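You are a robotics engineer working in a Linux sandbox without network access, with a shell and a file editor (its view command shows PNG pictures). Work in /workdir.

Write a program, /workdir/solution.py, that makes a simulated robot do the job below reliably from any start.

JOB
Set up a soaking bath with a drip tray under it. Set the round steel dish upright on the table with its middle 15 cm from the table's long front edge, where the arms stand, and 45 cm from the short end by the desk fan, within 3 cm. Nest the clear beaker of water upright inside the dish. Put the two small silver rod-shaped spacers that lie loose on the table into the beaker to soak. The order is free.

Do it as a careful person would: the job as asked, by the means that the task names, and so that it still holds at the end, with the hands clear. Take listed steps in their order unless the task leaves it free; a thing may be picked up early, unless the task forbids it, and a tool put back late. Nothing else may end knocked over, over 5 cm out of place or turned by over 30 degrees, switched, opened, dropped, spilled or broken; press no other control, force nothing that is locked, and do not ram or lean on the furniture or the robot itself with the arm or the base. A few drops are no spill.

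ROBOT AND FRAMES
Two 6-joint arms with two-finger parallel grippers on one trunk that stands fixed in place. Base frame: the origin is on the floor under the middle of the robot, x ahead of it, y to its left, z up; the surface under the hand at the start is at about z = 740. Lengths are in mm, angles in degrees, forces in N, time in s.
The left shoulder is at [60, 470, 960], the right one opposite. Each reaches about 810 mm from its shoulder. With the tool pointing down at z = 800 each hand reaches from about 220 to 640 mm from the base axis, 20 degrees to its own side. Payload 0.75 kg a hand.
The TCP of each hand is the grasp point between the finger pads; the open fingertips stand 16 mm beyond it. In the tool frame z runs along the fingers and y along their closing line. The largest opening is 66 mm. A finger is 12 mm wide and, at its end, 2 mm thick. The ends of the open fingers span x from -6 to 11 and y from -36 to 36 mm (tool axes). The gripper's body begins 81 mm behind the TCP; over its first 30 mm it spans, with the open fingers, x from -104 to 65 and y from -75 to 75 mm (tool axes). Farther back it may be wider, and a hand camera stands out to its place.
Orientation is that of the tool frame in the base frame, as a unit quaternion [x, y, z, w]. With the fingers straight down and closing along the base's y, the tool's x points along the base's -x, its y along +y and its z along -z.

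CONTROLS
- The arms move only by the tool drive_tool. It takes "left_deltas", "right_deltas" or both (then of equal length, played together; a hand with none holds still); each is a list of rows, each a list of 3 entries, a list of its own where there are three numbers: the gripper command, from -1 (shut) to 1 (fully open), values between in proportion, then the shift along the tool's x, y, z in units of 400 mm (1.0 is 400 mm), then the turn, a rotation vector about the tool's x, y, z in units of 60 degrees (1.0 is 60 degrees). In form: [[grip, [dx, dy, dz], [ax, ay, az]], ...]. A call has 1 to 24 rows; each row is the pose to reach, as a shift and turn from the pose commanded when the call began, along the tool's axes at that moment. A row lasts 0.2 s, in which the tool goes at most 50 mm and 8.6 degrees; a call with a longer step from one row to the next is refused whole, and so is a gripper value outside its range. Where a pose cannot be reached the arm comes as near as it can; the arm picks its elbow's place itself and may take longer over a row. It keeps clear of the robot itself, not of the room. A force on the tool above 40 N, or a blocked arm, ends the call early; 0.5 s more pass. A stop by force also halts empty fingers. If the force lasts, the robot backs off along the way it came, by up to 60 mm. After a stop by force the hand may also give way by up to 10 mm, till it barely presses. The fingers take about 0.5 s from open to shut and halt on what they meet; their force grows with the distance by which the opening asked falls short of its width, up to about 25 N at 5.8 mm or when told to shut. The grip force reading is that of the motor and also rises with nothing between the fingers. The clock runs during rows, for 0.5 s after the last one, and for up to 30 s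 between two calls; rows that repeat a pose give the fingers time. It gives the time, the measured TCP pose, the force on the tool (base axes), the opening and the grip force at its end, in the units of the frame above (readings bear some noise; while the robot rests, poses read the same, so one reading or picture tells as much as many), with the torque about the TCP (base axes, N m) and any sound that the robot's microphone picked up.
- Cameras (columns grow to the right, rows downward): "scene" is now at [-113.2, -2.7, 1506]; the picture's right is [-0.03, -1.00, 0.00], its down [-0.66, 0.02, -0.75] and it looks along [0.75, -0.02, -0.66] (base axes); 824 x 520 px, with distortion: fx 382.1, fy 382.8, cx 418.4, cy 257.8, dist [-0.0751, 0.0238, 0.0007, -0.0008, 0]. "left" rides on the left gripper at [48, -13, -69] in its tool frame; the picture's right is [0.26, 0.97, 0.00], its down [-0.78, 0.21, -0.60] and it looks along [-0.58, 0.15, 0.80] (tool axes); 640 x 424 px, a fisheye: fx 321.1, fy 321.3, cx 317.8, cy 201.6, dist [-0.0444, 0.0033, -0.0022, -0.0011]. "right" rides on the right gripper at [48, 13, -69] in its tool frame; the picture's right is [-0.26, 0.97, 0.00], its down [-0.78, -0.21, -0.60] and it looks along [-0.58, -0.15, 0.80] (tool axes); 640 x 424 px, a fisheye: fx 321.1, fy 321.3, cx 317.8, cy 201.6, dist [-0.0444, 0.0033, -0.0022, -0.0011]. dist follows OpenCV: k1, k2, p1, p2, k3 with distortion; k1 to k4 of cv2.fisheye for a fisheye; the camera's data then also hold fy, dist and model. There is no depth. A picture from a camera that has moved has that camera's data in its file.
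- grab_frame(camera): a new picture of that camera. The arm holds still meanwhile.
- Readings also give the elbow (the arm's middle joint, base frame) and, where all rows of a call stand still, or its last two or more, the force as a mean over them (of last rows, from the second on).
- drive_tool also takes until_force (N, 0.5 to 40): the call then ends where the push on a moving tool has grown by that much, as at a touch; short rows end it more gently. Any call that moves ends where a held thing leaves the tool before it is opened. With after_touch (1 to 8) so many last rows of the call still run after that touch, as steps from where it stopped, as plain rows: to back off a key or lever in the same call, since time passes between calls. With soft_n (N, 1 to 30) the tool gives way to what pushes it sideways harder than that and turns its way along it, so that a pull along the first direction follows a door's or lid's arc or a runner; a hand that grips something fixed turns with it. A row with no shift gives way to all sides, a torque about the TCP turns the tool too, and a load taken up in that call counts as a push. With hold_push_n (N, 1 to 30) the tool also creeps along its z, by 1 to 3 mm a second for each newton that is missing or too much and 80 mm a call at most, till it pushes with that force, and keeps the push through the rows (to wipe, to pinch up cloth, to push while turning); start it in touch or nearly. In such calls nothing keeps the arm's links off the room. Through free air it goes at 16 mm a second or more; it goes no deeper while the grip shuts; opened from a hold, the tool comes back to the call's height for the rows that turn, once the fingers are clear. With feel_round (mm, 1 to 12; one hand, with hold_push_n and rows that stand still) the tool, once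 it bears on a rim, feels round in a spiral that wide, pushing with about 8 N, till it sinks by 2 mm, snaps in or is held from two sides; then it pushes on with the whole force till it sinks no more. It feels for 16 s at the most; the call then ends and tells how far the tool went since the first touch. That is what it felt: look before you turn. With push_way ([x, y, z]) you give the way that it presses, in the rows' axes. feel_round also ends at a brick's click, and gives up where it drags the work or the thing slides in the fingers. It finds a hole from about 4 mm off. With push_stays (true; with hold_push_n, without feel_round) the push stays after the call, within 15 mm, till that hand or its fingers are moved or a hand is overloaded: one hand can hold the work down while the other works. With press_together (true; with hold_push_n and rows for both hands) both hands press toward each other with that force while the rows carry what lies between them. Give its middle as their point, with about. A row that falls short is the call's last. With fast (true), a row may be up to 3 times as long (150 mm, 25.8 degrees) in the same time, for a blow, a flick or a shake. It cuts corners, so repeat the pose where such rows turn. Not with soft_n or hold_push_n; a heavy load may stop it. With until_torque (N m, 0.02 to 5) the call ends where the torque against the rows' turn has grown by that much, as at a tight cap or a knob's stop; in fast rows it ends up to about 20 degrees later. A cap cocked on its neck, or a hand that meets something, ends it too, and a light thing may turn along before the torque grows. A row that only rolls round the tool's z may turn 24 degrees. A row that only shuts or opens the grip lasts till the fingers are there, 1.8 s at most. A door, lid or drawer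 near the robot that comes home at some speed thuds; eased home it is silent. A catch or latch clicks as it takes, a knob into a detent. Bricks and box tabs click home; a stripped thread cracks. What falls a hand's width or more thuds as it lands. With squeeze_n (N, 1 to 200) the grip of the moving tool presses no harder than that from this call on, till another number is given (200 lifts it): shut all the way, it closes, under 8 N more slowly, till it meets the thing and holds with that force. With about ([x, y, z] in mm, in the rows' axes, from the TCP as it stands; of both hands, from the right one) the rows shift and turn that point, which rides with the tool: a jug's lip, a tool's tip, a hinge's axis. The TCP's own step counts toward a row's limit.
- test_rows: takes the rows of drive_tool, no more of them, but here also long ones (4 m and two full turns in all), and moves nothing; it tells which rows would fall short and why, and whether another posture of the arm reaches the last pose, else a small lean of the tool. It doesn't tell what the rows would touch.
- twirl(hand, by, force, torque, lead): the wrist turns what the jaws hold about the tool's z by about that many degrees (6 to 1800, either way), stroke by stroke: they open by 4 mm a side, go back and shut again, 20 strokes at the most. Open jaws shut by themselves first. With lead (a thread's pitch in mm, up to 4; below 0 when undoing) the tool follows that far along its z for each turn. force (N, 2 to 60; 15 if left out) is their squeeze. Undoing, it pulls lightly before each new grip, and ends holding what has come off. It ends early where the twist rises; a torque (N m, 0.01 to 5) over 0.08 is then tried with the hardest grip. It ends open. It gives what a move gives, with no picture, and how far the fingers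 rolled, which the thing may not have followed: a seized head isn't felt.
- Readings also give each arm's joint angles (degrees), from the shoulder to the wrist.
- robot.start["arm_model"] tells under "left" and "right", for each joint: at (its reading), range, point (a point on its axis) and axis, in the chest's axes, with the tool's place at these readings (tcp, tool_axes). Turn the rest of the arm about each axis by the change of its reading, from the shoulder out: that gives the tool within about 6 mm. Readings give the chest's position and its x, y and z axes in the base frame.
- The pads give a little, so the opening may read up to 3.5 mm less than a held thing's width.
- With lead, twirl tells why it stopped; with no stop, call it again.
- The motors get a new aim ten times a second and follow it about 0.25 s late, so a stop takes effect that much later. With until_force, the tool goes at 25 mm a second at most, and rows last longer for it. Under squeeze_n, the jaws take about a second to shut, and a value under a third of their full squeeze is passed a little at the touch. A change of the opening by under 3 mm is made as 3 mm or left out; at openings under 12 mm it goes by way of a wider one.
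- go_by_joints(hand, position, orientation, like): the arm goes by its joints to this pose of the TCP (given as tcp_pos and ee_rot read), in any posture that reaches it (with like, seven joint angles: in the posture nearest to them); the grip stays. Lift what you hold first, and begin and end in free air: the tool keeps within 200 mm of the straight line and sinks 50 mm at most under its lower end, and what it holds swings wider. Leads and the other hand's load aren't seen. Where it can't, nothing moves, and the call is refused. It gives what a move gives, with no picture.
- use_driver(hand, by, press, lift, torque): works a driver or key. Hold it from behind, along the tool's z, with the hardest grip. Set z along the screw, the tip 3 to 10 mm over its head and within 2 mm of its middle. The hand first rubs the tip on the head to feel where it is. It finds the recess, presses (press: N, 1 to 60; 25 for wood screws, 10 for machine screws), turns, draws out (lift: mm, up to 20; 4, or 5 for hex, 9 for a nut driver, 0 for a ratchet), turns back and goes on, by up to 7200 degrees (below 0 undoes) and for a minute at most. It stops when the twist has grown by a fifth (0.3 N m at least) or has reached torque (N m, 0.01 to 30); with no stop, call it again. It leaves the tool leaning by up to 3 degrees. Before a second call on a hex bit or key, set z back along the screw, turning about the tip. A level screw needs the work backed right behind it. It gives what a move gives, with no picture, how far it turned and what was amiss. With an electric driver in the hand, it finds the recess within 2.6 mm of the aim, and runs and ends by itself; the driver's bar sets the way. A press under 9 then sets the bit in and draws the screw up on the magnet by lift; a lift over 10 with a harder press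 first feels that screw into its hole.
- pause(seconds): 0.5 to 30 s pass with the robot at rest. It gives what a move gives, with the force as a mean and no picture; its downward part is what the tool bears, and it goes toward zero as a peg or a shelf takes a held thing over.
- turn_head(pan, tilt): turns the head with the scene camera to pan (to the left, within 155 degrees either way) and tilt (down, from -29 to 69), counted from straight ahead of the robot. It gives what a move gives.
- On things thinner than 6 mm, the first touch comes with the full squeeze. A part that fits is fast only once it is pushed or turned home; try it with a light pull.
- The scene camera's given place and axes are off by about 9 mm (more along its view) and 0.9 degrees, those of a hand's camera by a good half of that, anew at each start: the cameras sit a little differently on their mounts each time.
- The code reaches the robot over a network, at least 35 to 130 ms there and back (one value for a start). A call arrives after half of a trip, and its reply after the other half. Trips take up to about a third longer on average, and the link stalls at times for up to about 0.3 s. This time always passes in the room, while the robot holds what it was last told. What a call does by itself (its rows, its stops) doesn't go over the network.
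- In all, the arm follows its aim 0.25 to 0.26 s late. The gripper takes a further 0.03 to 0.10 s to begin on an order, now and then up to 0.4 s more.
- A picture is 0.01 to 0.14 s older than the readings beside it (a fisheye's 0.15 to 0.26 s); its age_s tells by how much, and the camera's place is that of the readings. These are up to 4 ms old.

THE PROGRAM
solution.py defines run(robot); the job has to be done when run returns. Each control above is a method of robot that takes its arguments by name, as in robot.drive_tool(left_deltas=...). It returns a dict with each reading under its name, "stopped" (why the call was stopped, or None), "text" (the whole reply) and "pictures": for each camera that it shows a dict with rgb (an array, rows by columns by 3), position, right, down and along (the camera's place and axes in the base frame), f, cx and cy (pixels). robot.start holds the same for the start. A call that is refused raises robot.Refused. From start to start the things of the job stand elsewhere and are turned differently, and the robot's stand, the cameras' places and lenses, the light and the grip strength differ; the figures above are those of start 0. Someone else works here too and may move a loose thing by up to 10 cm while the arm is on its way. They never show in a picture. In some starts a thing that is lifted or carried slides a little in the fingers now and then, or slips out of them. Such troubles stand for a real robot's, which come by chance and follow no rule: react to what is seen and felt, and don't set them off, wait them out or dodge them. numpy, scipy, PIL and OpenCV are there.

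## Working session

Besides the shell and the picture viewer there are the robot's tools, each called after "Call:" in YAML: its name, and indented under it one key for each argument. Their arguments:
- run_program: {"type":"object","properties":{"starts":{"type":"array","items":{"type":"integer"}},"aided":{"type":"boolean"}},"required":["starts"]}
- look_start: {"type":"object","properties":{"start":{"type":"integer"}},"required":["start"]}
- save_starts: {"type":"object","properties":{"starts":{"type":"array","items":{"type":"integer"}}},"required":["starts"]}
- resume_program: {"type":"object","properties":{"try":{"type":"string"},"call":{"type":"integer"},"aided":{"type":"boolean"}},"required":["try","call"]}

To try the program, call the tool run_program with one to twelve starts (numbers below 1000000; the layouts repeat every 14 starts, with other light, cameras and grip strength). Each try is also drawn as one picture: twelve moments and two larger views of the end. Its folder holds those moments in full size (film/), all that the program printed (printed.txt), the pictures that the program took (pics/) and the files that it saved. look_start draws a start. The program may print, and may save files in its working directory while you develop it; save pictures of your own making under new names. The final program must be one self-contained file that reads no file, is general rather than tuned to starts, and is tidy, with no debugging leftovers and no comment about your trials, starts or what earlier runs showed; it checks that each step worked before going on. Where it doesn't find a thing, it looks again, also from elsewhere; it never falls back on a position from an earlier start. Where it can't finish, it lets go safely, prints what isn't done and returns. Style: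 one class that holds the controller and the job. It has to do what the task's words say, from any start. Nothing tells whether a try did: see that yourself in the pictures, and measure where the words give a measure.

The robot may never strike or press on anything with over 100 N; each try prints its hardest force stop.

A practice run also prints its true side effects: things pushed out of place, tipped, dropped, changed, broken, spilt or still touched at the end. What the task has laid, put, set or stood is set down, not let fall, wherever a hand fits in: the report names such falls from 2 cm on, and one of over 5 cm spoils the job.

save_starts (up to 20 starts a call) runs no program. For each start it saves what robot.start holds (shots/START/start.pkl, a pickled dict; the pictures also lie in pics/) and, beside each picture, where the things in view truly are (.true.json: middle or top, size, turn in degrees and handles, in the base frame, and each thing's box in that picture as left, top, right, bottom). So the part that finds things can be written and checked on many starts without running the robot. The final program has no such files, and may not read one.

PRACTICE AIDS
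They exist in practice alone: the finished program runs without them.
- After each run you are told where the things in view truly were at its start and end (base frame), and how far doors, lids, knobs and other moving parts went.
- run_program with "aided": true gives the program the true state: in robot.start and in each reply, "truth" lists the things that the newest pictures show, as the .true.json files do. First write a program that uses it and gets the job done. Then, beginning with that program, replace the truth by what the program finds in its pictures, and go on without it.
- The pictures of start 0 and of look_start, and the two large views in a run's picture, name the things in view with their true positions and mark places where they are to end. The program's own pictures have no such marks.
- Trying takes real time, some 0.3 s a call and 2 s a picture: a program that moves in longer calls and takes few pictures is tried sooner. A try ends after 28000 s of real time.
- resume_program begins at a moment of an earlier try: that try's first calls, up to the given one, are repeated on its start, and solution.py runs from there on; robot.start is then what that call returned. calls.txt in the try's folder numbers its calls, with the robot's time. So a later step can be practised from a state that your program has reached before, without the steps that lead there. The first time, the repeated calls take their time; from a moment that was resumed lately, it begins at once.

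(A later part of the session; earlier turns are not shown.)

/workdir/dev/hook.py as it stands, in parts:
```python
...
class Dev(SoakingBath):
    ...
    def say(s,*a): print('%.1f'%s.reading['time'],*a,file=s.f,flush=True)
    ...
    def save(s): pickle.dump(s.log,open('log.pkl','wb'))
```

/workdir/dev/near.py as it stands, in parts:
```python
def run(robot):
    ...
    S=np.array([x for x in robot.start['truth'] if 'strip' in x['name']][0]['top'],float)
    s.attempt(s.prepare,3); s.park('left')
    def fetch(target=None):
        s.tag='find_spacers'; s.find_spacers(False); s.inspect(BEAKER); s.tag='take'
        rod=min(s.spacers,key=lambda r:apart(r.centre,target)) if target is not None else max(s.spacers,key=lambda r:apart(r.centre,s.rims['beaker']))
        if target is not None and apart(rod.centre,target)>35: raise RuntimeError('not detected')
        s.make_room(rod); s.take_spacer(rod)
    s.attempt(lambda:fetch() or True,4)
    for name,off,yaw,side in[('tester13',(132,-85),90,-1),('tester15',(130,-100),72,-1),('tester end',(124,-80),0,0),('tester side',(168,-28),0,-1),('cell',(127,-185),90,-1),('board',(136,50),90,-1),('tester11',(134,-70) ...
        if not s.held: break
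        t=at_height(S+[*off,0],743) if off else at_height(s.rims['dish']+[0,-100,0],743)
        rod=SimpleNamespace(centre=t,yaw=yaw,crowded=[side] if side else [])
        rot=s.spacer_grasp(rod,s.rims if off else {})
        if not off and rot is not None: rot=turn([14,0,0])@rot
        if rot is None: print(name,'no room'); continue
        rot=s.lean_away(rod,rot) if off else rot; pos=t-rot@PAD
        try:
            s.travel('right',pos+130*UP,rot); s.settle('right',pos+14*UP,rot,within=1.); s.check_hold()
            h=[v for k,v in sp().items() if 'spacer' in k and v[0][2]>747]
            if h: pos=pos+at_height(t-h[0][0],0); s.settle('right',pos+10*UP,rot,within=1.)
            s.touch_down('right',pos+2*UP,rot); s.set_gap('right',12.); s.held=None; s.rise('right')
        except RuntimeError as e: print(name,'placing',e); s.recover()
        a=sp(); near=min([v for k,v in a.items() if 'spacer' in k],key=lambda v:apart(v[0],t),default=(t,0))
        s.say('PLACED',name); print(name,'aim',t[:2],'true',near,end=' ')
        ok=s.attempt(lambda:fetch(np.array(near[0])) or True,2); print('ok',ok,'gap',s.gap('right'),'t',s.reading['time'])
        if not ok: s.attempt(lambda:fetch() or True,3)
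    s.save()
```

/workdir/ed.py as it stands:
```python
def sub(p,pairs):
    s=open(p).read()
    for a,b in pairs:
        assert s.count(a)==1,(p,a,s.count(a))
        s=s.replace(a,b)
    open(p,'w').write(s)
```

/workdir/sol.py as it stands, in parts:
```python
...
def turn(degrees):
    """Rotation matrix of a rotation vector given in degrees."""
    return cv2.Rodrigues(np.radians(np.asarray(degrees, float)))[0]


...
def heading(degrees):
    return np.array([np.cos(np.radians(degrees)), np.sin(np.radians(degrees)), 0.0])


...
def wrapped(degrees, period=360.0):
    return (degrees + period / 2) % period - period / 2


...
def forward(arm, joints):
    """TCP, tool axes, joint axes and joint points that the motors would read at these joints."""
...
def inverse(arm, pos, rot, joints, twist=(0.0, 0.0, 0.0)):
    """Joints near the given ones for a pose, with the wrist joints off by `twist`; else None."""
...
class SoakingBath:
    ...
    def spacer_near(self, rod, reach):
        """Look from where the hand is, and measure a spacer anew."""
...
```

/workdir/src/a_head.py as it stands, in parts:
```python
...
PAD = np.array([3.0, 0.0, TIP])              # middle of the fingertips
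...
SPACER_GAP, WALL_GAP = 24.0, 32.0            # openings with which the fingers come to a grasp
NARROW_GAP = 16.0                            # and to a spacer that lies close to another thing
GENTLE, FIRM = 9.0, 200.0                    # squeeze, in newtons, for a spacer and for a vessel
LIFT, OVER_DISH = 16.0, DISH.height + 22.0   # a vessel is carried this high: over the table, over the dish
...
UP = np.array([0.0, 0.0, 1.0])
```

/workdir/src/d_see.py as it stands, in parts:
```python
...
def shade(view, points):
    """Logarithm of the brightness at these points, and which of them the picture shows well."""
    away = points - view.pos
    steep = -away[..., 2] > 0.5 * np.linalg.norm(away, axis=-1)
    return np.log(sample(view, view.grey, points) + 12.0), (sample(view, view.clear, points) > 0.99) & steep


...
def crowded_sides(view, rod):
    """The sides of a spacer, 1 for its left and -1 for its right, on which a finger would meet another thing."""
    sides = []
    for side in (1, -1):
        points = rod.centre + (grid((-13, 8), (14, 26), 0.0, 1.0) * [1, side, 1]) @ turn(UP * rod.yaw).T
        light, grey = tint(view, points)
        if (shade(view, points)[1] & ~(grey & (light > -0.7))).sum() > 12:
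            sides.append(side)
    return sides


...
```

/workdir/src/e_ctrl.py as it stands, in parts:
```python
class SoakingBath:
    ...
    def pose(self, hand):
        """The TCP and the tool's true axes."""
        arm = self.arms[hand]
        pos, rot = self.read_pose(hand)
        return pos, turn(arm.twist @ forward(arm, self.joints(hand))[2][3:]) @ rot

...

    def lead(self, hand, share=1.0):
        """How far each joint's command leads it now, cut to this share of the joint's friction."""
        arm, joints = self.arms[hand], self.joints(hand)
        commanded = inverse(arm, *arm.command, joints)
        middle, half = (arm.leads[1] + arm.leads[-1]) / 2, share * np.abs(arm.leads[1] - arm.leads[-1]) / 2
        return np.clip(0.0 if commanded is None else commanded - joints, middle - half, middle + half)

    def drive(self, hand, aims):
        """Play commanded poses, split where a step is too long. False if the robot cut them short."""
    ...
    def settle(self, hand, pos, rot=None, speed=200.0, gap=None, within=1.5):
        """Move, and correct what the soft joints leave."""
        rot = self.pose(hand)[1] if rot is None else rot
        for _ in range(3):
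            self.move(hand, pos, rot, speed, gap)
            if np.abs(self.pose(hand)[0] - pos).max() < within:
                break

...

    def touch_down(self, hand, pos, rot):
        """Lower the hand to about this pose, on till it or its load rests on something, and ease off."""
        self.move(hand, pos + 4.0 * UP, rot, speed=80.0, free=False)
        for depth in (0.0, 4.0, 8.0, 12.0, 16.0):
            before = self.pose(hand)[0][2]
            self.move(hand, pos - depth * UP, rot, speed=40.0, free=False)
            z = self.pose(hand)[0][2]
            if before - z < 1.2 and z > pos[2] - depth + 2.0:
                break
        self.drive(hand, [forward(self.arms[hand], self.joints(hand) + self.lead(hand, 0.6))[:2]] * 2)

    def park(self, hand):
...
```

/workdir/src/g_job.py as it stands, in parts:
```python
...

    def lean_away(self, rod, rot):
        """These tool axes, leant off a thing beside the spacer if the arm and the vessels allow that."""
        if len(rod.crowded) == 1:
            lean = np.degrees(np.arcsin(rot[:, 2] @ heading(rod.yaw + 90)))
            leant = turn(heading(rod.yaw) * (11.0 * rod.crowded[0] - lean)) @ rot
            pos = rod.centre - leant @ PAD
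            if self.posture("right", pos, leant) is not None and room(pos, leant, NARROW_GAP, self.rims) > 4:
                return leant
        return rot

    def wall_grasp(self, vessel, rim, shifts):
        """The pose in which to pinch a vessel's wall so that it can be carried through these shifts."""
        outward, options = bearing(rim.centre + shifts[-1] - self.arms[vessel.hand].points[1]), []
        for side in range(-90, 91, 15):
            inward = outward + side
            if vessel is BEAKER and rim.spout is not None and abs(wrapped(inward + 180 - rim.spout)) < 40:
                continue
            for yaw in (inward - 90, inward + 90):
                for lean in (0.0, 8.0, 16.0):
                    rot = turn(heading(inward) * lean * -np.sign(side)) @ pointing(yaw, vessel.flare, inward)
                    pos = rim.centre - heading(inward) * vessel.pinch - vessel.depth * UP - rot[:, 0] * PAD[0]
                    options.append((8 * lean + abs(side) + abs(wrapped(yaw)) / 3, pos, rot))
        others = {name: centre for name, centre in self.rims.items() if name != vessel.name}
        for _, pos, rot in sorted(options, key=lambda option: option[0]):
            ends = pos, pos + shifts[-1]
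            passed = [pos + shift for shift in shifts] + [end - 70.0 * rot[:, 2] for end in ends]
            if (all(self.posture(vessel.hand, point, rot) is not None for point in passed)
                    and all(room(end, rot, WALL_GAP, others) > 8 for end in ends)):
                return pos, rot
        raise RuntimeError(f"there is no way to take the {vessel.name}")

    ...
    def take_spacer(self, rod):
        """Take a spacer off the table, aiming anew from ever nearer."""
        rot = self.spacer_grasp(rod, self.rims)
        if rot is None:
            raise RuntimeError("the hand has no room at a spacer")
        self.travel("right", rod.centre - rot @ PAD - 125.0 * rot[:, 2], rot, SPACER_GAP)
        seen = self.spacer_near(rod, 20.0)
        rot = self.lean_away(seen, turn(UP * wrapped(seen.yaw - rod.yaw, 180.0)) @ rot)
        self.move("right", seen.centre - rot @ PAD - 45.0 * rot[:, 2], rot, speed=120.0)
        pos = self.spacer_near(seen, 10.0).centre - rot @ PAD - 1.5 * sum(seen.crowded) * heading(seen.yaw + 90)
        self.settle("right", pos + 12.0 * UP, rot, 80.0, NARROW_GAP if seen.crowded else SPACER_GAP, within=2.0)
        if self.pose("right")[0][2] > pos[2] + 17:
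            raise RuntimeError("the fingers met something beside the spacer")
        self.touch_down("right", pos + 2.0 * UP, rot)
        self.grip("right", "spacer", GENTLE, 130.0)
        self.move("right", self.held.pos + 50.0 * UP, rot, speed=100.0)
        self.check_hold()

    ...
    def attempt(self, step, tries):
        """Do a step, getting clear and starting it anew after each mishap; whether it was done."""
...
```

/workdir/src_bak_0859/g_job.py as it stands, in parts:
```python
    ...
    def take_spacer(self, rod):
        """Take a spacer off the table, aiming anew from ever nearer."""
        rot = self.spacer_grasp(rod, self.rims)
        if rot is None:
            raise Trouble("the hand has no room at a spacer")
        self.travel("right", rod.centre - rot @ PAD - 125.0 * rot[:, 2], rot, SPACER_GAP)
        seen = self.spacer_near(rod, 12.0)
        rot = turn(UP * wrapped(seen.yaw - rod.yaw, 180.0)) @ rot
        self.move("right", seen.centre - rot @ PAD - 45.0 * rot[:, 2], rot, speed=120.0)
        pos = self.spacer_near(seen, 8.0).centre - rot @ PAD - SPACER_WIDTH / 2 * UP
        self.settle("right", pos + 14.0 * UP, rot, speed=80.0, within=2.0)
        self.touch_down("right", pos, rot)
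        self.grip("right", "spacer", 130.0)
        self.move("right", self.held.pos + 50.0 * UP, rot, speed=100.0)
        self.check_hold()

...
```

Call:
run_program:
  starts: [10,13]
  aided: true

```text
start 10: the program ran to its end; ended at 331 s after 199 calls; force stops 0; side effects: tester is still touched; picture: runs/017_start10/film.png
truly, at the start (base frame, mm): steel parts dish middle [337.0, 126.0, 761.0], turned -172.0 degrees; table front strip top [335.0, -170.0, 740.0], turned -90.0 degrees; lab beaker middle [245.0, -249.0, 787.0], turned 176.0 degrees; 20 mm steel spacer middle [369.0, -170.0, 743.0], turned 13.0 degrees; 20 mm steel spacer middle [455.0, -144.0, 743.0], turned -136.0 degrees; green rechargeable cell middle [483.0, -355.0, 747.0], turned -95.0 degrees; cell tester button middle [506.0, -250.0, 763.0], slid to -0.0 (shut 0.0, open 2.0); blue rechargeable cell middle [525.0, -358.0, 747.0], turned -91.0 degrees; blue memory card middle [490.0, -440.0, 741.0], turned -98.0 degrees; orange rechargeable cell middle [559.0, -361.0, 747.0], turned -87.0 degrees; orange cell tester middle [535.0, -250.0, 754.0], turned -90.0 degrees; black memory card middle [550.0, -440.0, 741.0], turned -84.0 degrees; purple rechargeable cell middle [601.0, -364.0, 747.0], turned -83.0 degrees; soldering iron middle [581.0, 50.0, 778.0], turned -90.0 degrees; kitchen scale tare button middle [475.0, 245.0, 759.0], slid to -0.0 (shut 0.0, open 2.0); sponge middle [530.0, 155.0, 756.0]
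truly, at the end (base frame, mm): steel parts dish middle [337.0, 126.0, 761.0], turned -172.0 degrees; table front strip top [335.0, -170.0, 740.0], turned -90.0 degrees; lab beaker middle [245.0, -249.0, 787.0], turned 176.0 degrees; 20 mm steel spacer middle [369.0, -170.0, 743.0], turned 13.0 degrees; 20 mm steel spacer middle [468.0, -253.0, 743.0], turned -90.0 degrees; cell tester button middle [510.0, -248.0, 763.0], slid to -0.0 (shut 0.0, open 2.0); orange cell tester middle [539.0, -248.0, 754.0], turned -90.0 degrees; green rechargeable cell middle [483.0, -355.0, 747.0], turned -95.0 degrees; blue rechargeable cell middle [525.0, -358.0, 747.0], turned -91.0 degrees; green practice board middle [510.0, -120.0, 744.0], turned -84.0 degrees; orange rechargeable cell middle [559.0, -361.0, 747.0], turned -87.0 degrees; purple rechargeable cell middle [601.0, -364.0, 747.0], turned -83.0 degrees; blue memory card middle [490.0, -440.0, 741.0], turned -98.0 degrees; black memory card middle [550.0, -440.0, 741.0], turned -84.0 degrees; card writer button middle [692.0, -310.0, 771.0], slid to -0.0 (shut 0.0, open 2.0); soldering iron cord middle [542.0, -13.0, 748.0]
truly, parts that move: cell tester button slides from 0 (shut) to 2 (open) mm: -0 at the start, -0 to -0 on the way, -0 at the end; kitchen scale tare button slides from 0 (shut) to 2 (open) mm: -0 at the start, -0 to -0 on the way, -0 at the end; desk fan vanes turns from 0 (shut) to 180 (open) degrees: 0 at the start, 0 to 0 on the way, 0 at the end; soldering heat dial turns from 0 (shut) to 200 (open) degrees: 0 at the start, 0 to 0 on the way, 0 at the end; card writer button slides from 0 (shut) to 2 (open) mm: -0 at the start, -0 to -0 on the way, -0 at the end; soldering station switch slides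 from 0 (shut) to 14 (open) mm: 0 at the start, 0 to 0 on the way, 0 at the end
tester13 aim [ 467. -255.] true ([468.0, -253.0, 743.0], -90.0) Mishap: the fingers met something beside the spacer.
Mishap: the fingers met something beside the spacer.
ok False gap 16.1 t 201.7
Mishap: the fingers met something beside the spacer.
Mishap: the spacer is not held as it should be.
Mishap: the fingers met something beside the spacer.

start 13: the program ran to its end; ended at 1007 s after 627 calls; force stops 0; side effects: stock is still touched; picture: runs/017_start13/film.png
truly, at the start (base frame, mm): steel parts dish middle [338.0, 89.0, 761.0], turned 83.0 degrees; table front strip top [335.0, -170.0, 740.0], turned -90.0 degrees; lab beaker middle [286.0, -257.0, 787.0], turned 0.0 degrees; 20 mm steel spacer middle [432.0, -224.0, 743.0], turned 88.0 degrees; 20 mm steel spacer middle [455.0, -86.0, 743.0], turned -146.0 degrees; cell tester button middle [506.0, -250.0, 763.0], slid to -0.0 (shut 0.0, open 2.0); soldering iron middle [581.0, 50.0, 778.0], turned -90.0 degrees; green rechargeable cell middle [483.0, -355.0, 747.0], turned -95.0 degrees; sponge middle [530.0, 155.0, 756.0]; orange cell tester middle [535.0, -250.0, 754.0], turned -90.0 degrees; kitchen scale tare button middle [475.0, 245.0, 759.0], slid to -0.0 (shut 0.0, open 2.0); blue rechargeable cell middle [525.0, -358.0, 747.0], turned -91.0 degrees; soldering iron cord middle [542.0, -13.0, 748.0]; soldering iron rest middle [568.0, 50.0, 761.0], turned -90.0 degrees; orange rechargeable cell middle [559.0, -361.0, 747.0], turned -87.0 degrees; blue memory card middle [490.0, -440.0, 741.0], turned -98.0 degrees
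truly, at the end (base frame, mm): steel parts dish middle [350.0, 165.0, 761.0], turned 78.0 degrees; table front strip top [335.0, -170.0, 740.0], turned -90.0 degrees; lab beaker middle [286.0, -257.0, 787.0], turned 0.0 degrees; 20 mm steel spacer middle [334.0, -21.0, 781.0], turned -1.0 degrees; 20 mm steel spacer middle [476.0, -119.0, 743.0], turned -90.0 degrees; green practice board middle [506.0, -119.0, 744.0], turned -86.0 degrees; soldering iron cord middle [542.0, -13.0, 748.0]; soldering iron middle [581.0, 50.0, 778.0], turned -90.0 degrees; soldering iron rest middle [568.0, 50.0, 761.0], turned -90.0 degrees; sponge middle [530.0, 155.0, 756.0]; kitchen scale tare button middle [475.0, 245.0, 759.0], slid to -0.0 (shut 0.0, open 2.0); orange cell tester middle [544.0, -250.0, 754.0], turned -90.0 degrees; soldering station switch middle [698.0, -37.0, 807.0], slid to 0.0 (shut 0.0, open 14.0); soldering heat dial middle [704.0, -97.0, 814.0], turned to 0.0 degrees (shut 0.0, open 200.0); kitchen scale middle [561.0, 300.0, 749.0], turned -90.0 degrees; soldering station middle [730.0, -70.0, 771.0], turned -90.0 degrees
truly, parts that move: cell tester button slides from 0 (shut) to 2 (open) mm: -0 at the start, -0 to -0 on the way, -0 at the end; kitchen scale tare button slides from 0 (shut) to 2 (open) mm: -0 at the start, -0 to -0 on the way, -0 at the end; desk fan vanes turns from 0 (shut) to 180 (open) degrees: 0 at the start, 0 to 0 on the way, 0 at the end; soldering heat dial turns from 0 (shut) to 200 (open) degrees: 0 at the start, 0 to 0 on the way, 0 at the end; card writer button slides from 0 (shut) to 2 (open) mm: -0 at the start, -0 to -0 on the way, -0 at the end; soldering station switch slides from 0 (shut) to 14 (open) mm: 0 at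 the start, 0 to 0 on the way, 0 at the end; cell charger lid turns from 0 (shut) to 110 (open) degrees: -0 at the start, -0 to -0 on the way, -0 at the end; battery pack switch slides from 0 (shut) to 14 (open) mm: 0 at the start, 0 to 0 on the way, 0 at the end
tester13 aim [ 467. -255.] true ([466.0, -254.0, 743.0], -91.0) ok True gap 4.8 t 170.4
tester15 aim [ 465. -270.] true ([467.0, -269.0, 743.0], -108.0) Mishap: the spacer is not held as it should be.
Mishap: the spacer is not held as it should be.
ok False gap 0.4 t 279.8
Mishap: the spacer is not held as it should be.
tester end aim [ 459. -250.] true ([462.0, -246.0, 743.0], 180.0) ok True gap 5.2 t 434.6
tester side aim [ 503. -198.] true ([509.0, -195.0, 743.0], 180.0) Mishap: not detected.
ok True gap 4.8 t 526.7
cell aim [ 462. -355.] true ([463.0, -355.0, 743.0], -90.0) ok True gap 5.2 t 597.6
board aim [ 471. -120.] true ([472.0, -119.0, 743.0], -90.0) Mishap: the spacer is not held as it should be.
Mishap: not detected.
ok False gap 66.0 t 697.4
tester11 aim [ 469. -240.] true ([471.0, -239.0, 743.0], 90.0) Mishap: stopped in row 3 (right hand): the held thing left the tool; the commanded pose is now the measured one.
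Mishap: the spacer is not held as it should be.
ok False gap 0.0 t 854.0
dish aim [335.  -15.1] true ([335.0, -17.0, 743.0], 0.0) ok True gap 5.2 t 1007.3
```

```bash
cd /workdir && f(){ sed 's/  */ /g; s/\[ /[/g' runs/$1/log.txt | awk -v a=$2 -v b=$3 '$1>=a && $1<=b' | grep -v "look \|^[0-9.]* l move" | cut -c1-140; }; f 017_start10 140 160; echo; f 017_start10 265 290; echo ====; f 017_start13 218 240;  echo; f 017_start13 640 665; grep -B4 -A2 STOPPED runs/017_start13/log.txt | sed 's/  */ /g' | cut -c1-150
```

```text
148.6 r move [257.3 -253.7 941.2] err [0.2 0.7 -0.3] [0.4 -0.5 -0.4] gap 65.5 F [-8.6, -11.1, -2.0] 
153.8 r move [467.5 -257.4 883.8] err [-0.1 0.3 0.5] [0.2 0.1 -0.4] gap 23.6 F [-16.1, -8.8, -2.0] 
156.1 r move [461. -253.1 802.6] err [0.9 1.1 0.8] [0.1 0. 0.2] gap 23.6 F [3.5, 2.0, 4.7] 
158.4 r move [470.6 -247.4 770.5] err [3. 2.8 5.4] [0.5 -0.7 0.1] gap 15.0 F [-15.0, -8.7, 9.0] 
159.6 r move [470.6 -247.4 770.5] err [2.8 2.8 5.3] [0.2 -0.9 0.3] gap 15.8 F [7.1, 4.7, 10.4] 

272.3 r move [257.5 -254.1 941.3] err [2.4 -1.4 -0.5] [-0.3 -0.2 -0.2] gap 65.9 F [-7.2, -11.3, -2.0] 
277.4 r move [467.2 -256.8 883.8] err [0.3 0.8 -1.1] [0.5 0.5 -0.2] gap 23.9 F [-16.6, -9.0, -1.5] 
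279.7 r move [460.9 -253. 802.6] err [2.6 0.6 2.5] [0.2 -0.1 0.2] gap 23.9 F [5.0, 2.7, 6.3] 
281.6 r move [469.6 -247.5 770.5] err [2.7 1.2 5. ] [-0. -0.5 0.1] gap 14.6 F [-18.0, -11.9, 11.2] 
282.8 r move [469.6 -247.5 770.5] err [2.6 1.1 4.8] [0.6 -0.3 -0.3] gap 14.8 F [-1.3, 1.8, 16.4] 
283.9 r move [469.6 -247.5 770.5] err [2.8 1.2 4.7] [0.6 -0.5 -0. ] gap 14.6 F [3.3, 2.3, 17.9] 
285.1 r move [469.6 -247.5 764.5] err [3. 1.5 10.5] [0.4 -1. -0.2] gap 14.2 F [-5.8, -2.6, 27.9] 
286.7 r move [469.6 -247.5 760.5] err [3.4 1.7 14.3] [0.9 -1. -0.9] gap 13.7 F [-12.5, -6.1, 31.4] 
289.2 set_gap right 0.0 -> 0.0 dt 1.6 [474.4 -246. 773.9] [4.8, 2.2, 5.3]
====
219.9 r move [295.3 -259.7 940.4] err [0.4 -2.3 1.4] [-0.3 -0.5 0.1] gap 65.6 F [-9.3, -5.6, 0.1] 
224.4 r move [465.4 -270.5 883.8] err [-0.8 1.5 -1.1] [0.5 0.3 -0.1] gap 23.6 F [-14.7, -5.9, -0.8] 
226.6 r move [459.7 -265.3 802.6] err [2.2 1.1 0.7] [0.3 -0. -0. ] gap 23.6 F [3.5, 0.6, 5.3] 
228.5 r move [466.9 -268.1 770.5] err [0.4 -0.7 1.3] [0.1 -0.2 -0.4] gap 17.6 F [-10.0, -5.3, 5.0] 
229.7 r move [466.9 -268.1 764.5] err [1.4 -0.3 -0.6] [-0.3 0.1 0.4] gap 17.6 F [-10.9, -6.3, 4.8] 
230.9 r move [466.9 -268.1 760.5] err [-0.6 0.2 0. ] [-0.1 -0. 0.2] gap 17.6 F [4.5, 1.6, 5.2] 
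232.1 r move [466.9 -268.1 756.5] err [0.9 0.7 2.1] [0. -0.1 -0.2] gap 17.2 F [-7.6, -4.0, 8.6] 
233.5 r move [466.9 -268.1 752.5] err [0.9 0.5 5.4] [-0. -0.1 0.2] gap 17.6 F [-5.8, -1.1, 16.1] 
236.3 set_gap right 0.0 -> 0.0 dt 1.8 [467.9 -266.6 761.1] [-1.9, 1.0, 9.2]
238.9 r move [443.3 -259.2 890. ] err [-1.3 -1.2 -4.9] gap 0.0 F [0.6, -0.7, -9.1] 

649.5 r move [295. -259.4 940.4] err [-3.5 1. 0.3] [0.3 0.2 -0.1] gap 66.0 F [-9.0, -6.0, -0.3] 
654.8 r move [471.6 -120.1 883.8] err [1.9 -1.9 -1. ] [-0.7 0. -0.1] gap 24.8 F [-19.1, -14.9, -2.4] 
657.0 r move [465.2 -119.1 802.6] err [1.5 -2. -4.3] [-0.3 0.7 -0.2] gap 24.8 F [6.2, 4.5, 1.8] 
659.5 r move [472.2 -118.4 770.5] err [2.9 -0.5 4.6] [0.4 -0.4 -0.2] gap 15.6 F [-8.9, -7.6, 5.4] 
660.7 r move [472.2 -118.4 770.5] err [0.7 0.3 1.2] [0.1 -0.4 -0.2] gap 15.6 F [0.4, 0.0, 3.8] 
662.0 r move [472.2 -118.4 764.5] err [-0. 0.2 1.7] [0.1 0. -0.3] gap 15.6 F [-8.6, -6.6, 5.2] 
663.1 r move [472.2 -118.4 760.5] err [1.3 -1.7 1. ] [-0.3 -0. -0.1] gap 15.6 F [-9.1, -7.4, 6.0] 
664.4 r move [472.2 -118.4 756.5] err [1.7 -0.4 4.3] [-0. -0.3 -0.1] gap 15.6 F [-0.8, -1.8, 10.8] 
801.0 r move [ 470.5 -239.7 764.5] err [-0.5 -0.8 -0.5] [-0.2 0.1 -0.1] gap 15.6 F [-8.8, -6.7, 4.7] 
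802.2 r move [ 470.5 -239.7 760.5] err [-0.7 -0.2 -1.1] [-0. 0.4 -0.4] gap 15.2 F [-12.3, -8.3, 6.7] 
803.4 r move [ 470.5 -239.7 756.5] err [0.4 0.3 2.1] [-0.1 -0.2 -0.2] gap 14.8 F [1.1, 0.9, 11.8] 
806.2 set_gap right 0.0 -> 2.4 dt 1.8 [ 472.8 -238.8 760.5] [-6.7, -3.6, 6.9]
806.2 STOPPED take stopped in row 3 (right hand): the held thing left the tool; the commanded pose is now the measured one [0.3, -0.2, 0.0] [0.2, 0.8,
807.8 r move [ 470.7 -239.4 808.5] err [ -1.5 -1.3 -30.4] [-0.3 0.6 -0.5] gap 0.0 F [0.2, 0.8, -0.2] stopped in row 3 (right hand): the held thing lef
810.2 r move [ 448.9 -242.9 890. ] err [-0.5 -1.9 -6.9] gap 0.0 F [0.2, -0.3, -9.0] 
```

```bash
cd /workdir && python3 - <<'E'
from ed import sub
import re
s=open('src/g_job.py').read()
a=s.index('    def lean_away'); b=s.index('    def wall_grasp'); open('src/g_job.py','w').write(s[:a]+s[b:])
sub('src/g_job.py',[('''        rot = self.lean_away(seen, turn(UP * wrapped(seen.yaw - rod.yaw, 180.0)) @ rot)
''','''        rot = turn(UP * wrapped(seen.yaw - rod.yaw, 180.0)) @ rot
'''),('''        pos = self.spacer_near(seen, 10.0).centre - rot @ PAD - 1.5 * sum(seen.crowded) * heading(seen.yaw + 90)
        self.settle("right", pos + 12.0 * UP, rot, 80.0, NARROW_GAP if seen.crowded else SPACER_GAP, within=2.0)
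        if self.pose("right")[0][2] > pos[2] + 17:
            raise RuntimeError("the fingers met something beside the spacer")
        self.touch_down("right", pos + 2.0 * UP, rot)
''','''        left, right = (SNUG if crowded else SPACER_GAP / 2 for crowded in seen.crowded)
        pos = self.spacer_near(seen, 10.0).centre - rot @ PAD + (left - right) / 2 * heading(seen.yaw + 90)
        if any(seen.crowded):
            self.settle("right", pos + 26.0 * UP, rot, speed=80.0, gap=left + right)
        self.settle("right", pos + 12.0 * UP, rot, speed=80.0, within=2.0)
        if self.pose("right")[0][2] > pos[2] + 17:
            raise RuntimeError("the fingers met something beside the spacer")
        self.touch_down("right", pos + 2.0 * UP, rot, press=2.5)
''')])
sub('src/a_head.py',[('''NARROW_GAP = 16.0                            # and to a spacer that lies close to another thing
''','''SNUG = 6.0                                   # a finger with little room keeps this near a spacer's axis
''')])
sub('src/d_see.py',[('''    """The sides of a spacer, 1 for its left and -1 for its right, on which a finger would meet another thing."""
    sides = []
''','''    """Whether a finger would meet another thing to the left of a spacer, and whether to its right."""
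    crowded = []
'''),('''        if (shade(view, points)[1] & ~(grey & (light > -0.7))).sum() > 12:
            sides.append(side)
    return sides
''','''        crowded.append((shade(view, points)[1] & ~(grey & (light > -0.9))).sum() > 12)
    return crowded
''')])
sub('src/e_ctrl.py',[('''    def lead(self, hand, share=1.0):
        """How far each joint's command leads it now, cut to this share of the joint's friction."""
        arm, joints = self.arms[hand], self.joints(hand)
        commanded = inverse(arm, *arm.command, joints)
        middle, half = (arm.leads[1] + arm.leads[-1]) / 2, share * np.abs(arm.leads[1] - arm.leads[-1]) / 2
        return np.clip(0.0 if commanded is None else commanded - joints, middle - half, middle + half)
''','''    def lead(self, hand):
        """How far each joint's command leads it now, as far as its friction accounts for that."""
        arm, joints = self.arms[hand], self.joints(hand)
        commanded = inverse(arm, *arm.command, joints)
        return np.clip(0.0 if commanded is None else commanded - joints, *np.sort([arm.leads[-1], arm.leads[1]], 0))
'''),('''    def touch_down(self, hand, pos, rot):
        """Lower the hand to about this pose, on till it or its load rests on something, and ease off."""''',
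'''    def touch_down(self, hand, pos, rot, press=0.0):
        """Lower the hand to about this pose, on till it or its load rests on something, and ease off.

        The command is left `press` mm below that.
        """'''),
('''        self.drive(hand, [forward(self.arms[hand], self.joints(hand) + self.lead(hand, 0.6))[:2]] * 2)
''','''        pos, rot = forward(self.arms[hand], self.joints(hand) + self.lead(hand))[:2]
        self.drive(hand, [(pos - press * UP, rot)] * 2)
''')])
sub('dev/near.py',[("        rot=s.lean_away(rod,rot) if off else rot; pos","        rot=turn(heading(yaw)*11*side)@rot if off else rot; pos"),
("('tester11',(134,-70),90,-1),('dish',None,0,1)]","('tester11',(134,-70),90,-1),('far',(150,140),130,0),('far2',(185,112),130,0),('dish',None,0,1)]"),
("    s.save()","    s.attempt(s.clear_hands,2); s.save()"),
("    def fetch(","    near0=s.spacer_near\n    def near1(*a):\n        o=near0(*a); s.say('   seen',o.centre,o.yaw,o.crowded); return o\n    s.spacer_near=near1\n    def fetch(")])
E
./mk.sh dev/near.py; awk 'length>120{print FILENAME": "FNR": "length}' src/*.py
```

```text
(no output)
```

Call:
run_program:
  starts: [10,13]
  aided: true

```text
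start 10: the program ran to its end; ended at 1228 s after 780 calls; force stops 0; side effects: cell was pushed out of place; picture: runs/018_start10/film.png
truly, at the start (base frame, mm): steel parts dish middle [337.0, 126.0, 761.0], turned -172.0 degrees; table front strip top [335.0, -170.0, 740.0], turned -90.0 degrees; lab beaker middle [245.0, -249.0, 787.0], turned 176.0 degrees; 20 mm steel spacer middle [369.0, -170.0, 743.0], turned 13.0 degrees; 20 mm steel spacer middle [455.0, -144.0, 743.0], turned -136.0 degrees; green rechargeable cell middle [483.0, -355.0, 747.0], turned -95.0 degrees; cell tester button middle [506.0, -250.0, 763.0], slid to -0.0 (shut 0.0, open 2.0); blue rechargeable cell middle [525.0, -358.0, 747.0], turned -91.0 degrees; blue memory card middle [490.0, -440.0, 741.0], turned -98.0 degrees; orange rechargeable cell middle [559.0, -361.0, 747.0], turned -87.0 degrees; orange cell tester middle [535.0, -250.0, 754.0], turned -90.0 degrees; black memory card middle [550.0, -440.0, 741.0], turned -84.0 degrees; purple rechargeable cell middle [601.0, -364.0, 747.0], turned -83.0 degrees; soldering iron middle [581.0, 50.0, 778.0], turned -90.0 degrees; kitchen scale tare button middle [475.0, 245.0, 759.0], slid to -0.0 (shut 0.0, open 2.0); sponge middle [530.0, 155.0, 756.0]
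truly, at the end (base frame, mm): steel parts dish middle [349.0, 208.0, 761.0], turned -176.0 degrees; table front strip top [335.0, -170.0, 740.0], turned -90.0 degrees; lab beaker middle [245.0, -249.0, 787.0], turned 176.0 degrees; 20 mm steel spacer middle [339.0, 35.0, 743.0], turned 3.0 degrees; 20 mm steel spacer middle [473.0, -119.0, 743.0], turned -90.0 degrees; kitchen scale tare button middle [475.0, 245.0, 759.0], slid to -0.0 (shut 0.0, open 2.0); green rechargeable cell middle [511.0, -354.0, 747.0], turned -91.0 degrees; cell tester button middle [517.0, -250.0, 763.0], slid to -0.0 (shut 0.0, open 2.0); blue memory card middle [490.0, -440.0, 741.0], turned -98.0 degrees; blue rechargeable cell middle [525.0, -358.0, 747.0], turned -91.0 degrees; kitchen scale middle [561.0, 300.0, 749.0], turned -90.0 degrees; orange cell tester middle [546.0, -250.0, 754.0], turned -91.0 degrees; sponge middle [530.0, 155.0, 756.0]; orange rechargeable cell middle [559.0, -361.0, 747.0], turned -87.0 degrees; black memory card middle [550.0, -440.0, 741.0], turned -84.0 degrees; green practice board middle [504.0, -120.0, 744.0], turned -84.0 degrees
truly, parts that move: cell tester button slides from 0 (shut) to 2 (open) mm: -0 at the start, -0 to -0 on the way, -0 at the end; kitchen scale tare button slides from 0 (shut) to 2 (open) mm: -0 at the start, -0 to -0 on the way, -0 at the end; desk fan vanes turns from 0 (shut) to 180 (open) degrees: 0 at the start, 0 to 0 on the way, 0 at the end; soldering heat dial turns from 0 (shut) to 200 (open) degrees: 0 at the start, 0 to 0 on the way, 0 at the end; card writer button slides from 0 (shut) to 2 (open) mm: -0 at the start, -0 to -0 on the way, -0 at the end; soldering station switch slides from 0 (shut) to 14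 (open) mm: 0 at the start, 0 to 0 on the way, 0 at the end; cell charger lid turns from 0 (shut) to 110 (open) degrees: -0 at the start, -0 to -0 on the way, -0 at the end; battery pack switch slides from 0 (shut) to 14 (open) mm: 0 at the start, 0 to 0 on the way, 0 at the end
tester13 aim [ 467. -255.] true ([467.0, -251.0, 743.0], -90.0) Mishap: the spacer is no longer where it was.
Mishap: the spacer is not held as it should be.
ok False gap 0.0 t 201.3
tester15 aim [ 465. -270.] true ([468.0, -270.0, 743.0], -108.0) ok True gap 5.3 t 325.5
tester end aim [ 459. -250.] true ([461.0, -248.0, 743.0], -180.0) ok True gap 5.1 t 388.4
tester side aim [ 503. -198.] true ([504.0, -198.0, 743.0], 179.0) ok True gap 5.1 t 458.2
cell aim [ 462. -355.] true ([463.0, -355.0, 743.0], -89.0) Mishap: the spacer is not held as it should be.
Mishap: the spacer is not held as it should be.
ok False gap 10.6 t 575.0
board aim [ 471. -120.] true ([473.0, -119.0, 743.0], -90.0) Mishap: the spacer is not held as it should be.
Mishap: the spacer is not held as it should be.
ok False gap 0.0 t 752.9
Mishap: the spacer is no longer where it was.
Mishap: the spacer is not held as it should be.
tester11 aim [ 469. -240.] true ([470.0, -240.0, 743.0], 90.0) ok True gap 4.8 t 972.1
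far aim [485. -30.] true ([484.0, -32.0, 743.0], -50.0) ok True gap 4.8 t 1046.1
far2 aim [520. -58.] true ([522.0, -57.0, 743.0], -50.0) ok True gap 4.8 t 1108.0
dish aim [335.9  24.8] true ([338.0, 27.0, 743.0], 0.0) ok True gap 5.1 t 1212.7

start 13: the program ran to its end; ended at 1056 s after 658 calls; force stops 1, the hardest at 40 N; side effects: cell was pushed out of place; picture: runs/018_start13/film.png
truly, at the start (base frame, mm): steel parts dish middle [338.0, 89.0, 761.0], turned 83.0 degrees; table front strip top [335.0, -170.0, 740.0], turned -90.0 degrees; lab beaker middle [286.0, -257.0, 787.0], turned 0.0 degrees; 20 mm steel spacer middle [432.0, -224.0, 743.0], turned 88.0 degrees; 20 mm steel spacer middle [455.0, -86.0, 743.0], turned -146.0 degrees; cell tester button middle [506.0, -250.0, 763.0], slid to -0.0 (shut 0.0, open 2.0); soldering iron middle [581.0, 50.0, 778.0], turned -90.0 degrees; green rechargeable cell middle [483.0, -355.0, 747.0], turned -95.0 degrees; sponge middle [530.0, 155.0, 756.0]; orange cell tester middle [535.0, -250.0, 754.0], turned -90.0 degrees; kitchen scale tare button middle [475.0, 245.0, 759.0], slid to -0.0 (shut 0.0, open 2.0); blue rechargeable cell middle [525.0, -358.0, 747.0], turned -91.0 degrees; soldering iron cord middle [542.0, -13.0, 748.0]; soldering iron rest middle [568.0, 50.0, 761.0], turned -90.0 degrees; orange rechargeable cell middle [559.0, -361.0, 747.0], turned -87.0 degrees; blue memory card middle [490.0, -440.0, 741.0], turned -98.0 degrees
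truly, at the end (base frame, mm): steel parts dish middle [353.0, 169.0, 761.0], turned 81.0 degrees; table front strip top [335.0, -170.0, 740.0], turned -90.0 degrees; lab beaker middle [286.0, -257.0, 787.0], turned 0.0 degrees; 20 mm steel spacer middle [432.0, -224.0, 743.0], turned 88.0 degrees; 20 mm steel spacer middle [335.0, 4.0, 743.0], turned 2.0 degrees; kitchen scale tare button middle [475.0, 245.0, 759.0], slid to -0.0 (shut 0.0, open 2.0); green rechargeable cell middle [496.0, -356.0, 747.0], turned -94.0 degrees; cell tester button middle [519.0, -251.0, 763.0], slid to -0.0 (shut 0.0, open 2.0); blue memory card middle [490.0, -440.0, 741.0], turned -98.0 degrees; blue rechargeable cell middle [525.0, -358.0, 747.0], turned -91.0 degrees; kitchen scale middle [561.0, 300.0, 749.0], turned -90.0 degrees; orange cell tester middle [548.0, -250.0, 754.0], turned -89.0 degrees; orange rechargeable cell middle [559.0, -361.0, 747.0], turned -87.0 degrees; sponge middle [530.0, 155.0, 756.0]; black memory card middle [550.0, -440.0, 741.0], turned -84.0 degrees; green practice board middle [513.0, -120.0, 744.0], turned -85.0 degrees
truly, parts that move: cell tester button slides from 0 (shut) to 2 (open) mm: -0 at the start, -0 to -0 on the way, -0 at the end; kitchen scale tare button slides from 0 (shut) to 2 (open) mm: -0 at the start, -0 to -0 on the way, -0 at the end; desk fan vanes turns from 0 (shut) to 180 (open) degrees: 0 at the start, 0 to 0 on the way, 0 at the end; soldering heat dial turns from 0 (shut) to 200 (open) degrees: 0 at the start, 0 to 0 on the way, 0 at the end; card writer button slides from 0 (shut) to 2 (open) mm: -0 at the start, -0 to -0 on the way, -0 at the end; soldering station switch slides from 0 (shut) to 14 (open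) mm: 0 at the start, 0 to 0 on the way, 0 at the end; cell charger lid turns from 0 (shut) to 110 (open) degrees: -0 at the start, -0 to -0 on the way, -0 at the end; battery pack switch slides from 0 (shut) to 14 (open) mm: 0 at the start, 0 to 0 on the way, 0 at the end
tester13 aim [ 467. -255.] true ([469.0, -254.0, 743.0], -90.0) Mishap: the spacer is not held as it should be.
Mishap: the spacer is not held as it should be.
ok False gap 0.0 t 215.1
Mishap: the spacer is not held as it should be.
Mishap: the spacer is not held as it should be.
Mishap: the spacer is not held as it should be.
tester15 placing the spacer is not held as it should be
tester15 aim [ 465. -270.] true ([468.0, -256.0, 743.0], -85.0) ok True gap 5.2 t 410.4
tester end aim [ 459. -250.] true ([463.0, -247.0, 743.0], -180.0) ok True gap 5.2 t 477.7
tester side aim [ 503. -198.] true ([501.0, -198.0, 743.0], 180.0) ok True gap 5.2 t 545.6
cell aim [ 462. -355.] true ([467.0, -352.0, 743.0], -90.0) ok True gap 5.2 t 618.2
board aim [ 471. -120.] true ([471.0, -120.0, 743.0], -90.0) ok True gap 5.2 t 692.5
tester11 aim [ 469. -240.] true ([469.0, -240.0, 743.0], -90.0) ok True gap 5.2 t 761.2
far aim [485. -30.] true ([484.0, -31.0, 743.0], 129.0) ok True gap 5.2 t 833.1
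far2 placing stopped in row 6 (right hand): the held thing left the tool; the commanded pose is now the measured one
far2 aim [520. -58.] true ([457.0, -71.0, 743.0], -15.0) ok True gap 5.2 t 882.8
dish aim [334.7 -15.2] true ([335.0, -11.0, 743.0], 0.0) Mishap: the spacer is not held as it should be.
Mishap: stopped in row 3 (right hand): the force on the tool passed its limit at 40 N (the readings are from after the stop); the commanded pose is now the measured one.
ok False gap 2.0 t 983.2
```

```bash
cd /workdir; ls; wc -l src/*.py; cat dev/near.py; cat mk.sh
```

```text
ba.py
cal.pkl
camlib.py
dev
dv.py
ed.py
kin.py
lg.sh
mk.sh
mont.py
ms.sh
pics
runs
shots
sol.py
solution.py
src
src_bak_0859
start0
t1.py
t10.py
t11.py
t12.py
t13.py
t14.py
t15.py
t16.py
t17.py
t18.py
t19.py
t2.py
t20.py
t21.py
t22.py
t23.py
t24.py
t3.py
t30.py
t31.py
t32.py
t33.py
t34.py
t35.py
t36.py
t4.py
t5.py
t6.py
t6b.py
t7.py
t8.py
t9.py
tab.py
truepose.py
v
   52 src/a_head.py
  102 src/b_geom.py
   97 src/c_calib.py
  214 src/d_see.py
  205 src/e_ctrl.py
  134 src/f_look.py
  305 src/g_job.py
    2 src/z_run.py
 1111 total
def run(robot):
    s=Dev(robot)
    def sp():
        s.robot.grab_frame(camera='scene'); a=list(s.now); s.robot.grab_frame(camera='right'); a+=s.now
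        return {x['name']+str(np.round(x.get('centre',[0]))):(x.get('centre'),x.get('yaw')) for x in a if any(k in x['name'] for k in('spacer','orange cell t','green'))}
    S=np.array([x for x in robot.start['truth'] if 'strip' in x['name']][0]['top'],float)
    s.attempt(s.prepare,3); s.park('left')
    near0=s.spacer_near
    def near1(*a):
        o=near0(*a); s.say('   seen',o.centre,o.yaw,o.crowded); return o
    s.spacer_near=near1
    def fetch(target=None):
        s.tag='find_spacers'; s.find_spacers(False); s.inspect(BEAKER); s.tag='take'
        rod=min(s.spacers,key=lambda r:apart(r.centre,target)) if target is not None else max(s.spacers,key=lambda r:apart(r.centre,s.rims['beaker']))
        if target is not None and apart(rod.centre,target)>35: raise RuntimeError('not detected')
        s.make_room(rod); s.take_spacer(rod)
    s.attempt(lambda:fetch() or True,4)
    for name,off,yaw,side in[('tester13',(132,-85),90,-1),('tester15',(130,-100),72,-1),('tester end',(124,-80),0,0),('tester side',(168,-28),0,-1),('cell',(127,-185),90,-1),('board',(136,50),90,-1),('tester11',(134,-70),90,-1),('far',(150,140),130,0),('far2',(185,112),130,0),('dish',None,0,1)]:
        if not s.held: break
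        t=at_height(S+[*off,0],743) if off else at_height(s.rims['dish']+[0,-100,0],743)
        rod=SimpleNamespace(centre=t,yaw=yaw,crowded=[side] if side else [])
        rot=s.spacer_grasp(rod,s.rims if off else {})
        if not off and rot is not None: rot=turn([14,0,0])@rot
        if rot is None: print(name,'no room'); continue
        rot=turn(heading(yaw)*11*side)@rot if off else rot; pos=t-rot@PAD
        try:
            s.travel('right',pos+130*UP,rot); s.settle('right',pos+14*UP,rot,within=1.); s.check_hold()
            h=[v for k,v in sp().items() if 'spacer' in k and v[0][2]>747]
            if h: pos=pos+at_height(t-h[0][0],0); s.settle('right',pos+10*UP,rot,within=1.)
            s.touch_down('right',pos+2*UP,rot); s.set_gap('right',12.); s.held=None; s.rise('right')
        except RuntimeError as e: print(name,'placing',e); s.recover()
        a=sp(); near=min([v for k,v in a.items() if 'spacer' in k],key=lambda v:apart(v[0],t),default=(t,0))
        s.say('PLACED',name); print(name,'aim',t[:2],'true',near,end=' ')
        ok=s.attempt(lambda:fetch(np.array(near[0])) or True,2); print('ok',ok,'gap',s.gap('right'),'t',s.reading['time'])
        if not ok: s.attempt(lambda:fetch() or True,3)
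    s.attempt(s.clear_hands,2); s.save()
#!/bin/bash
# mk.sh [dev file]: build solution.py
cd /workdir
if [ -n "$1" ]; then cat src/[a-y]_*.py dev/hook.py $1 > solution.py; else cat src/[a-z]_*.py > solution.py; fi
cat src/[a-y]_*.py > sol.py
python3 -c "import ast;ast.parse(open('solution.py').read())"
```

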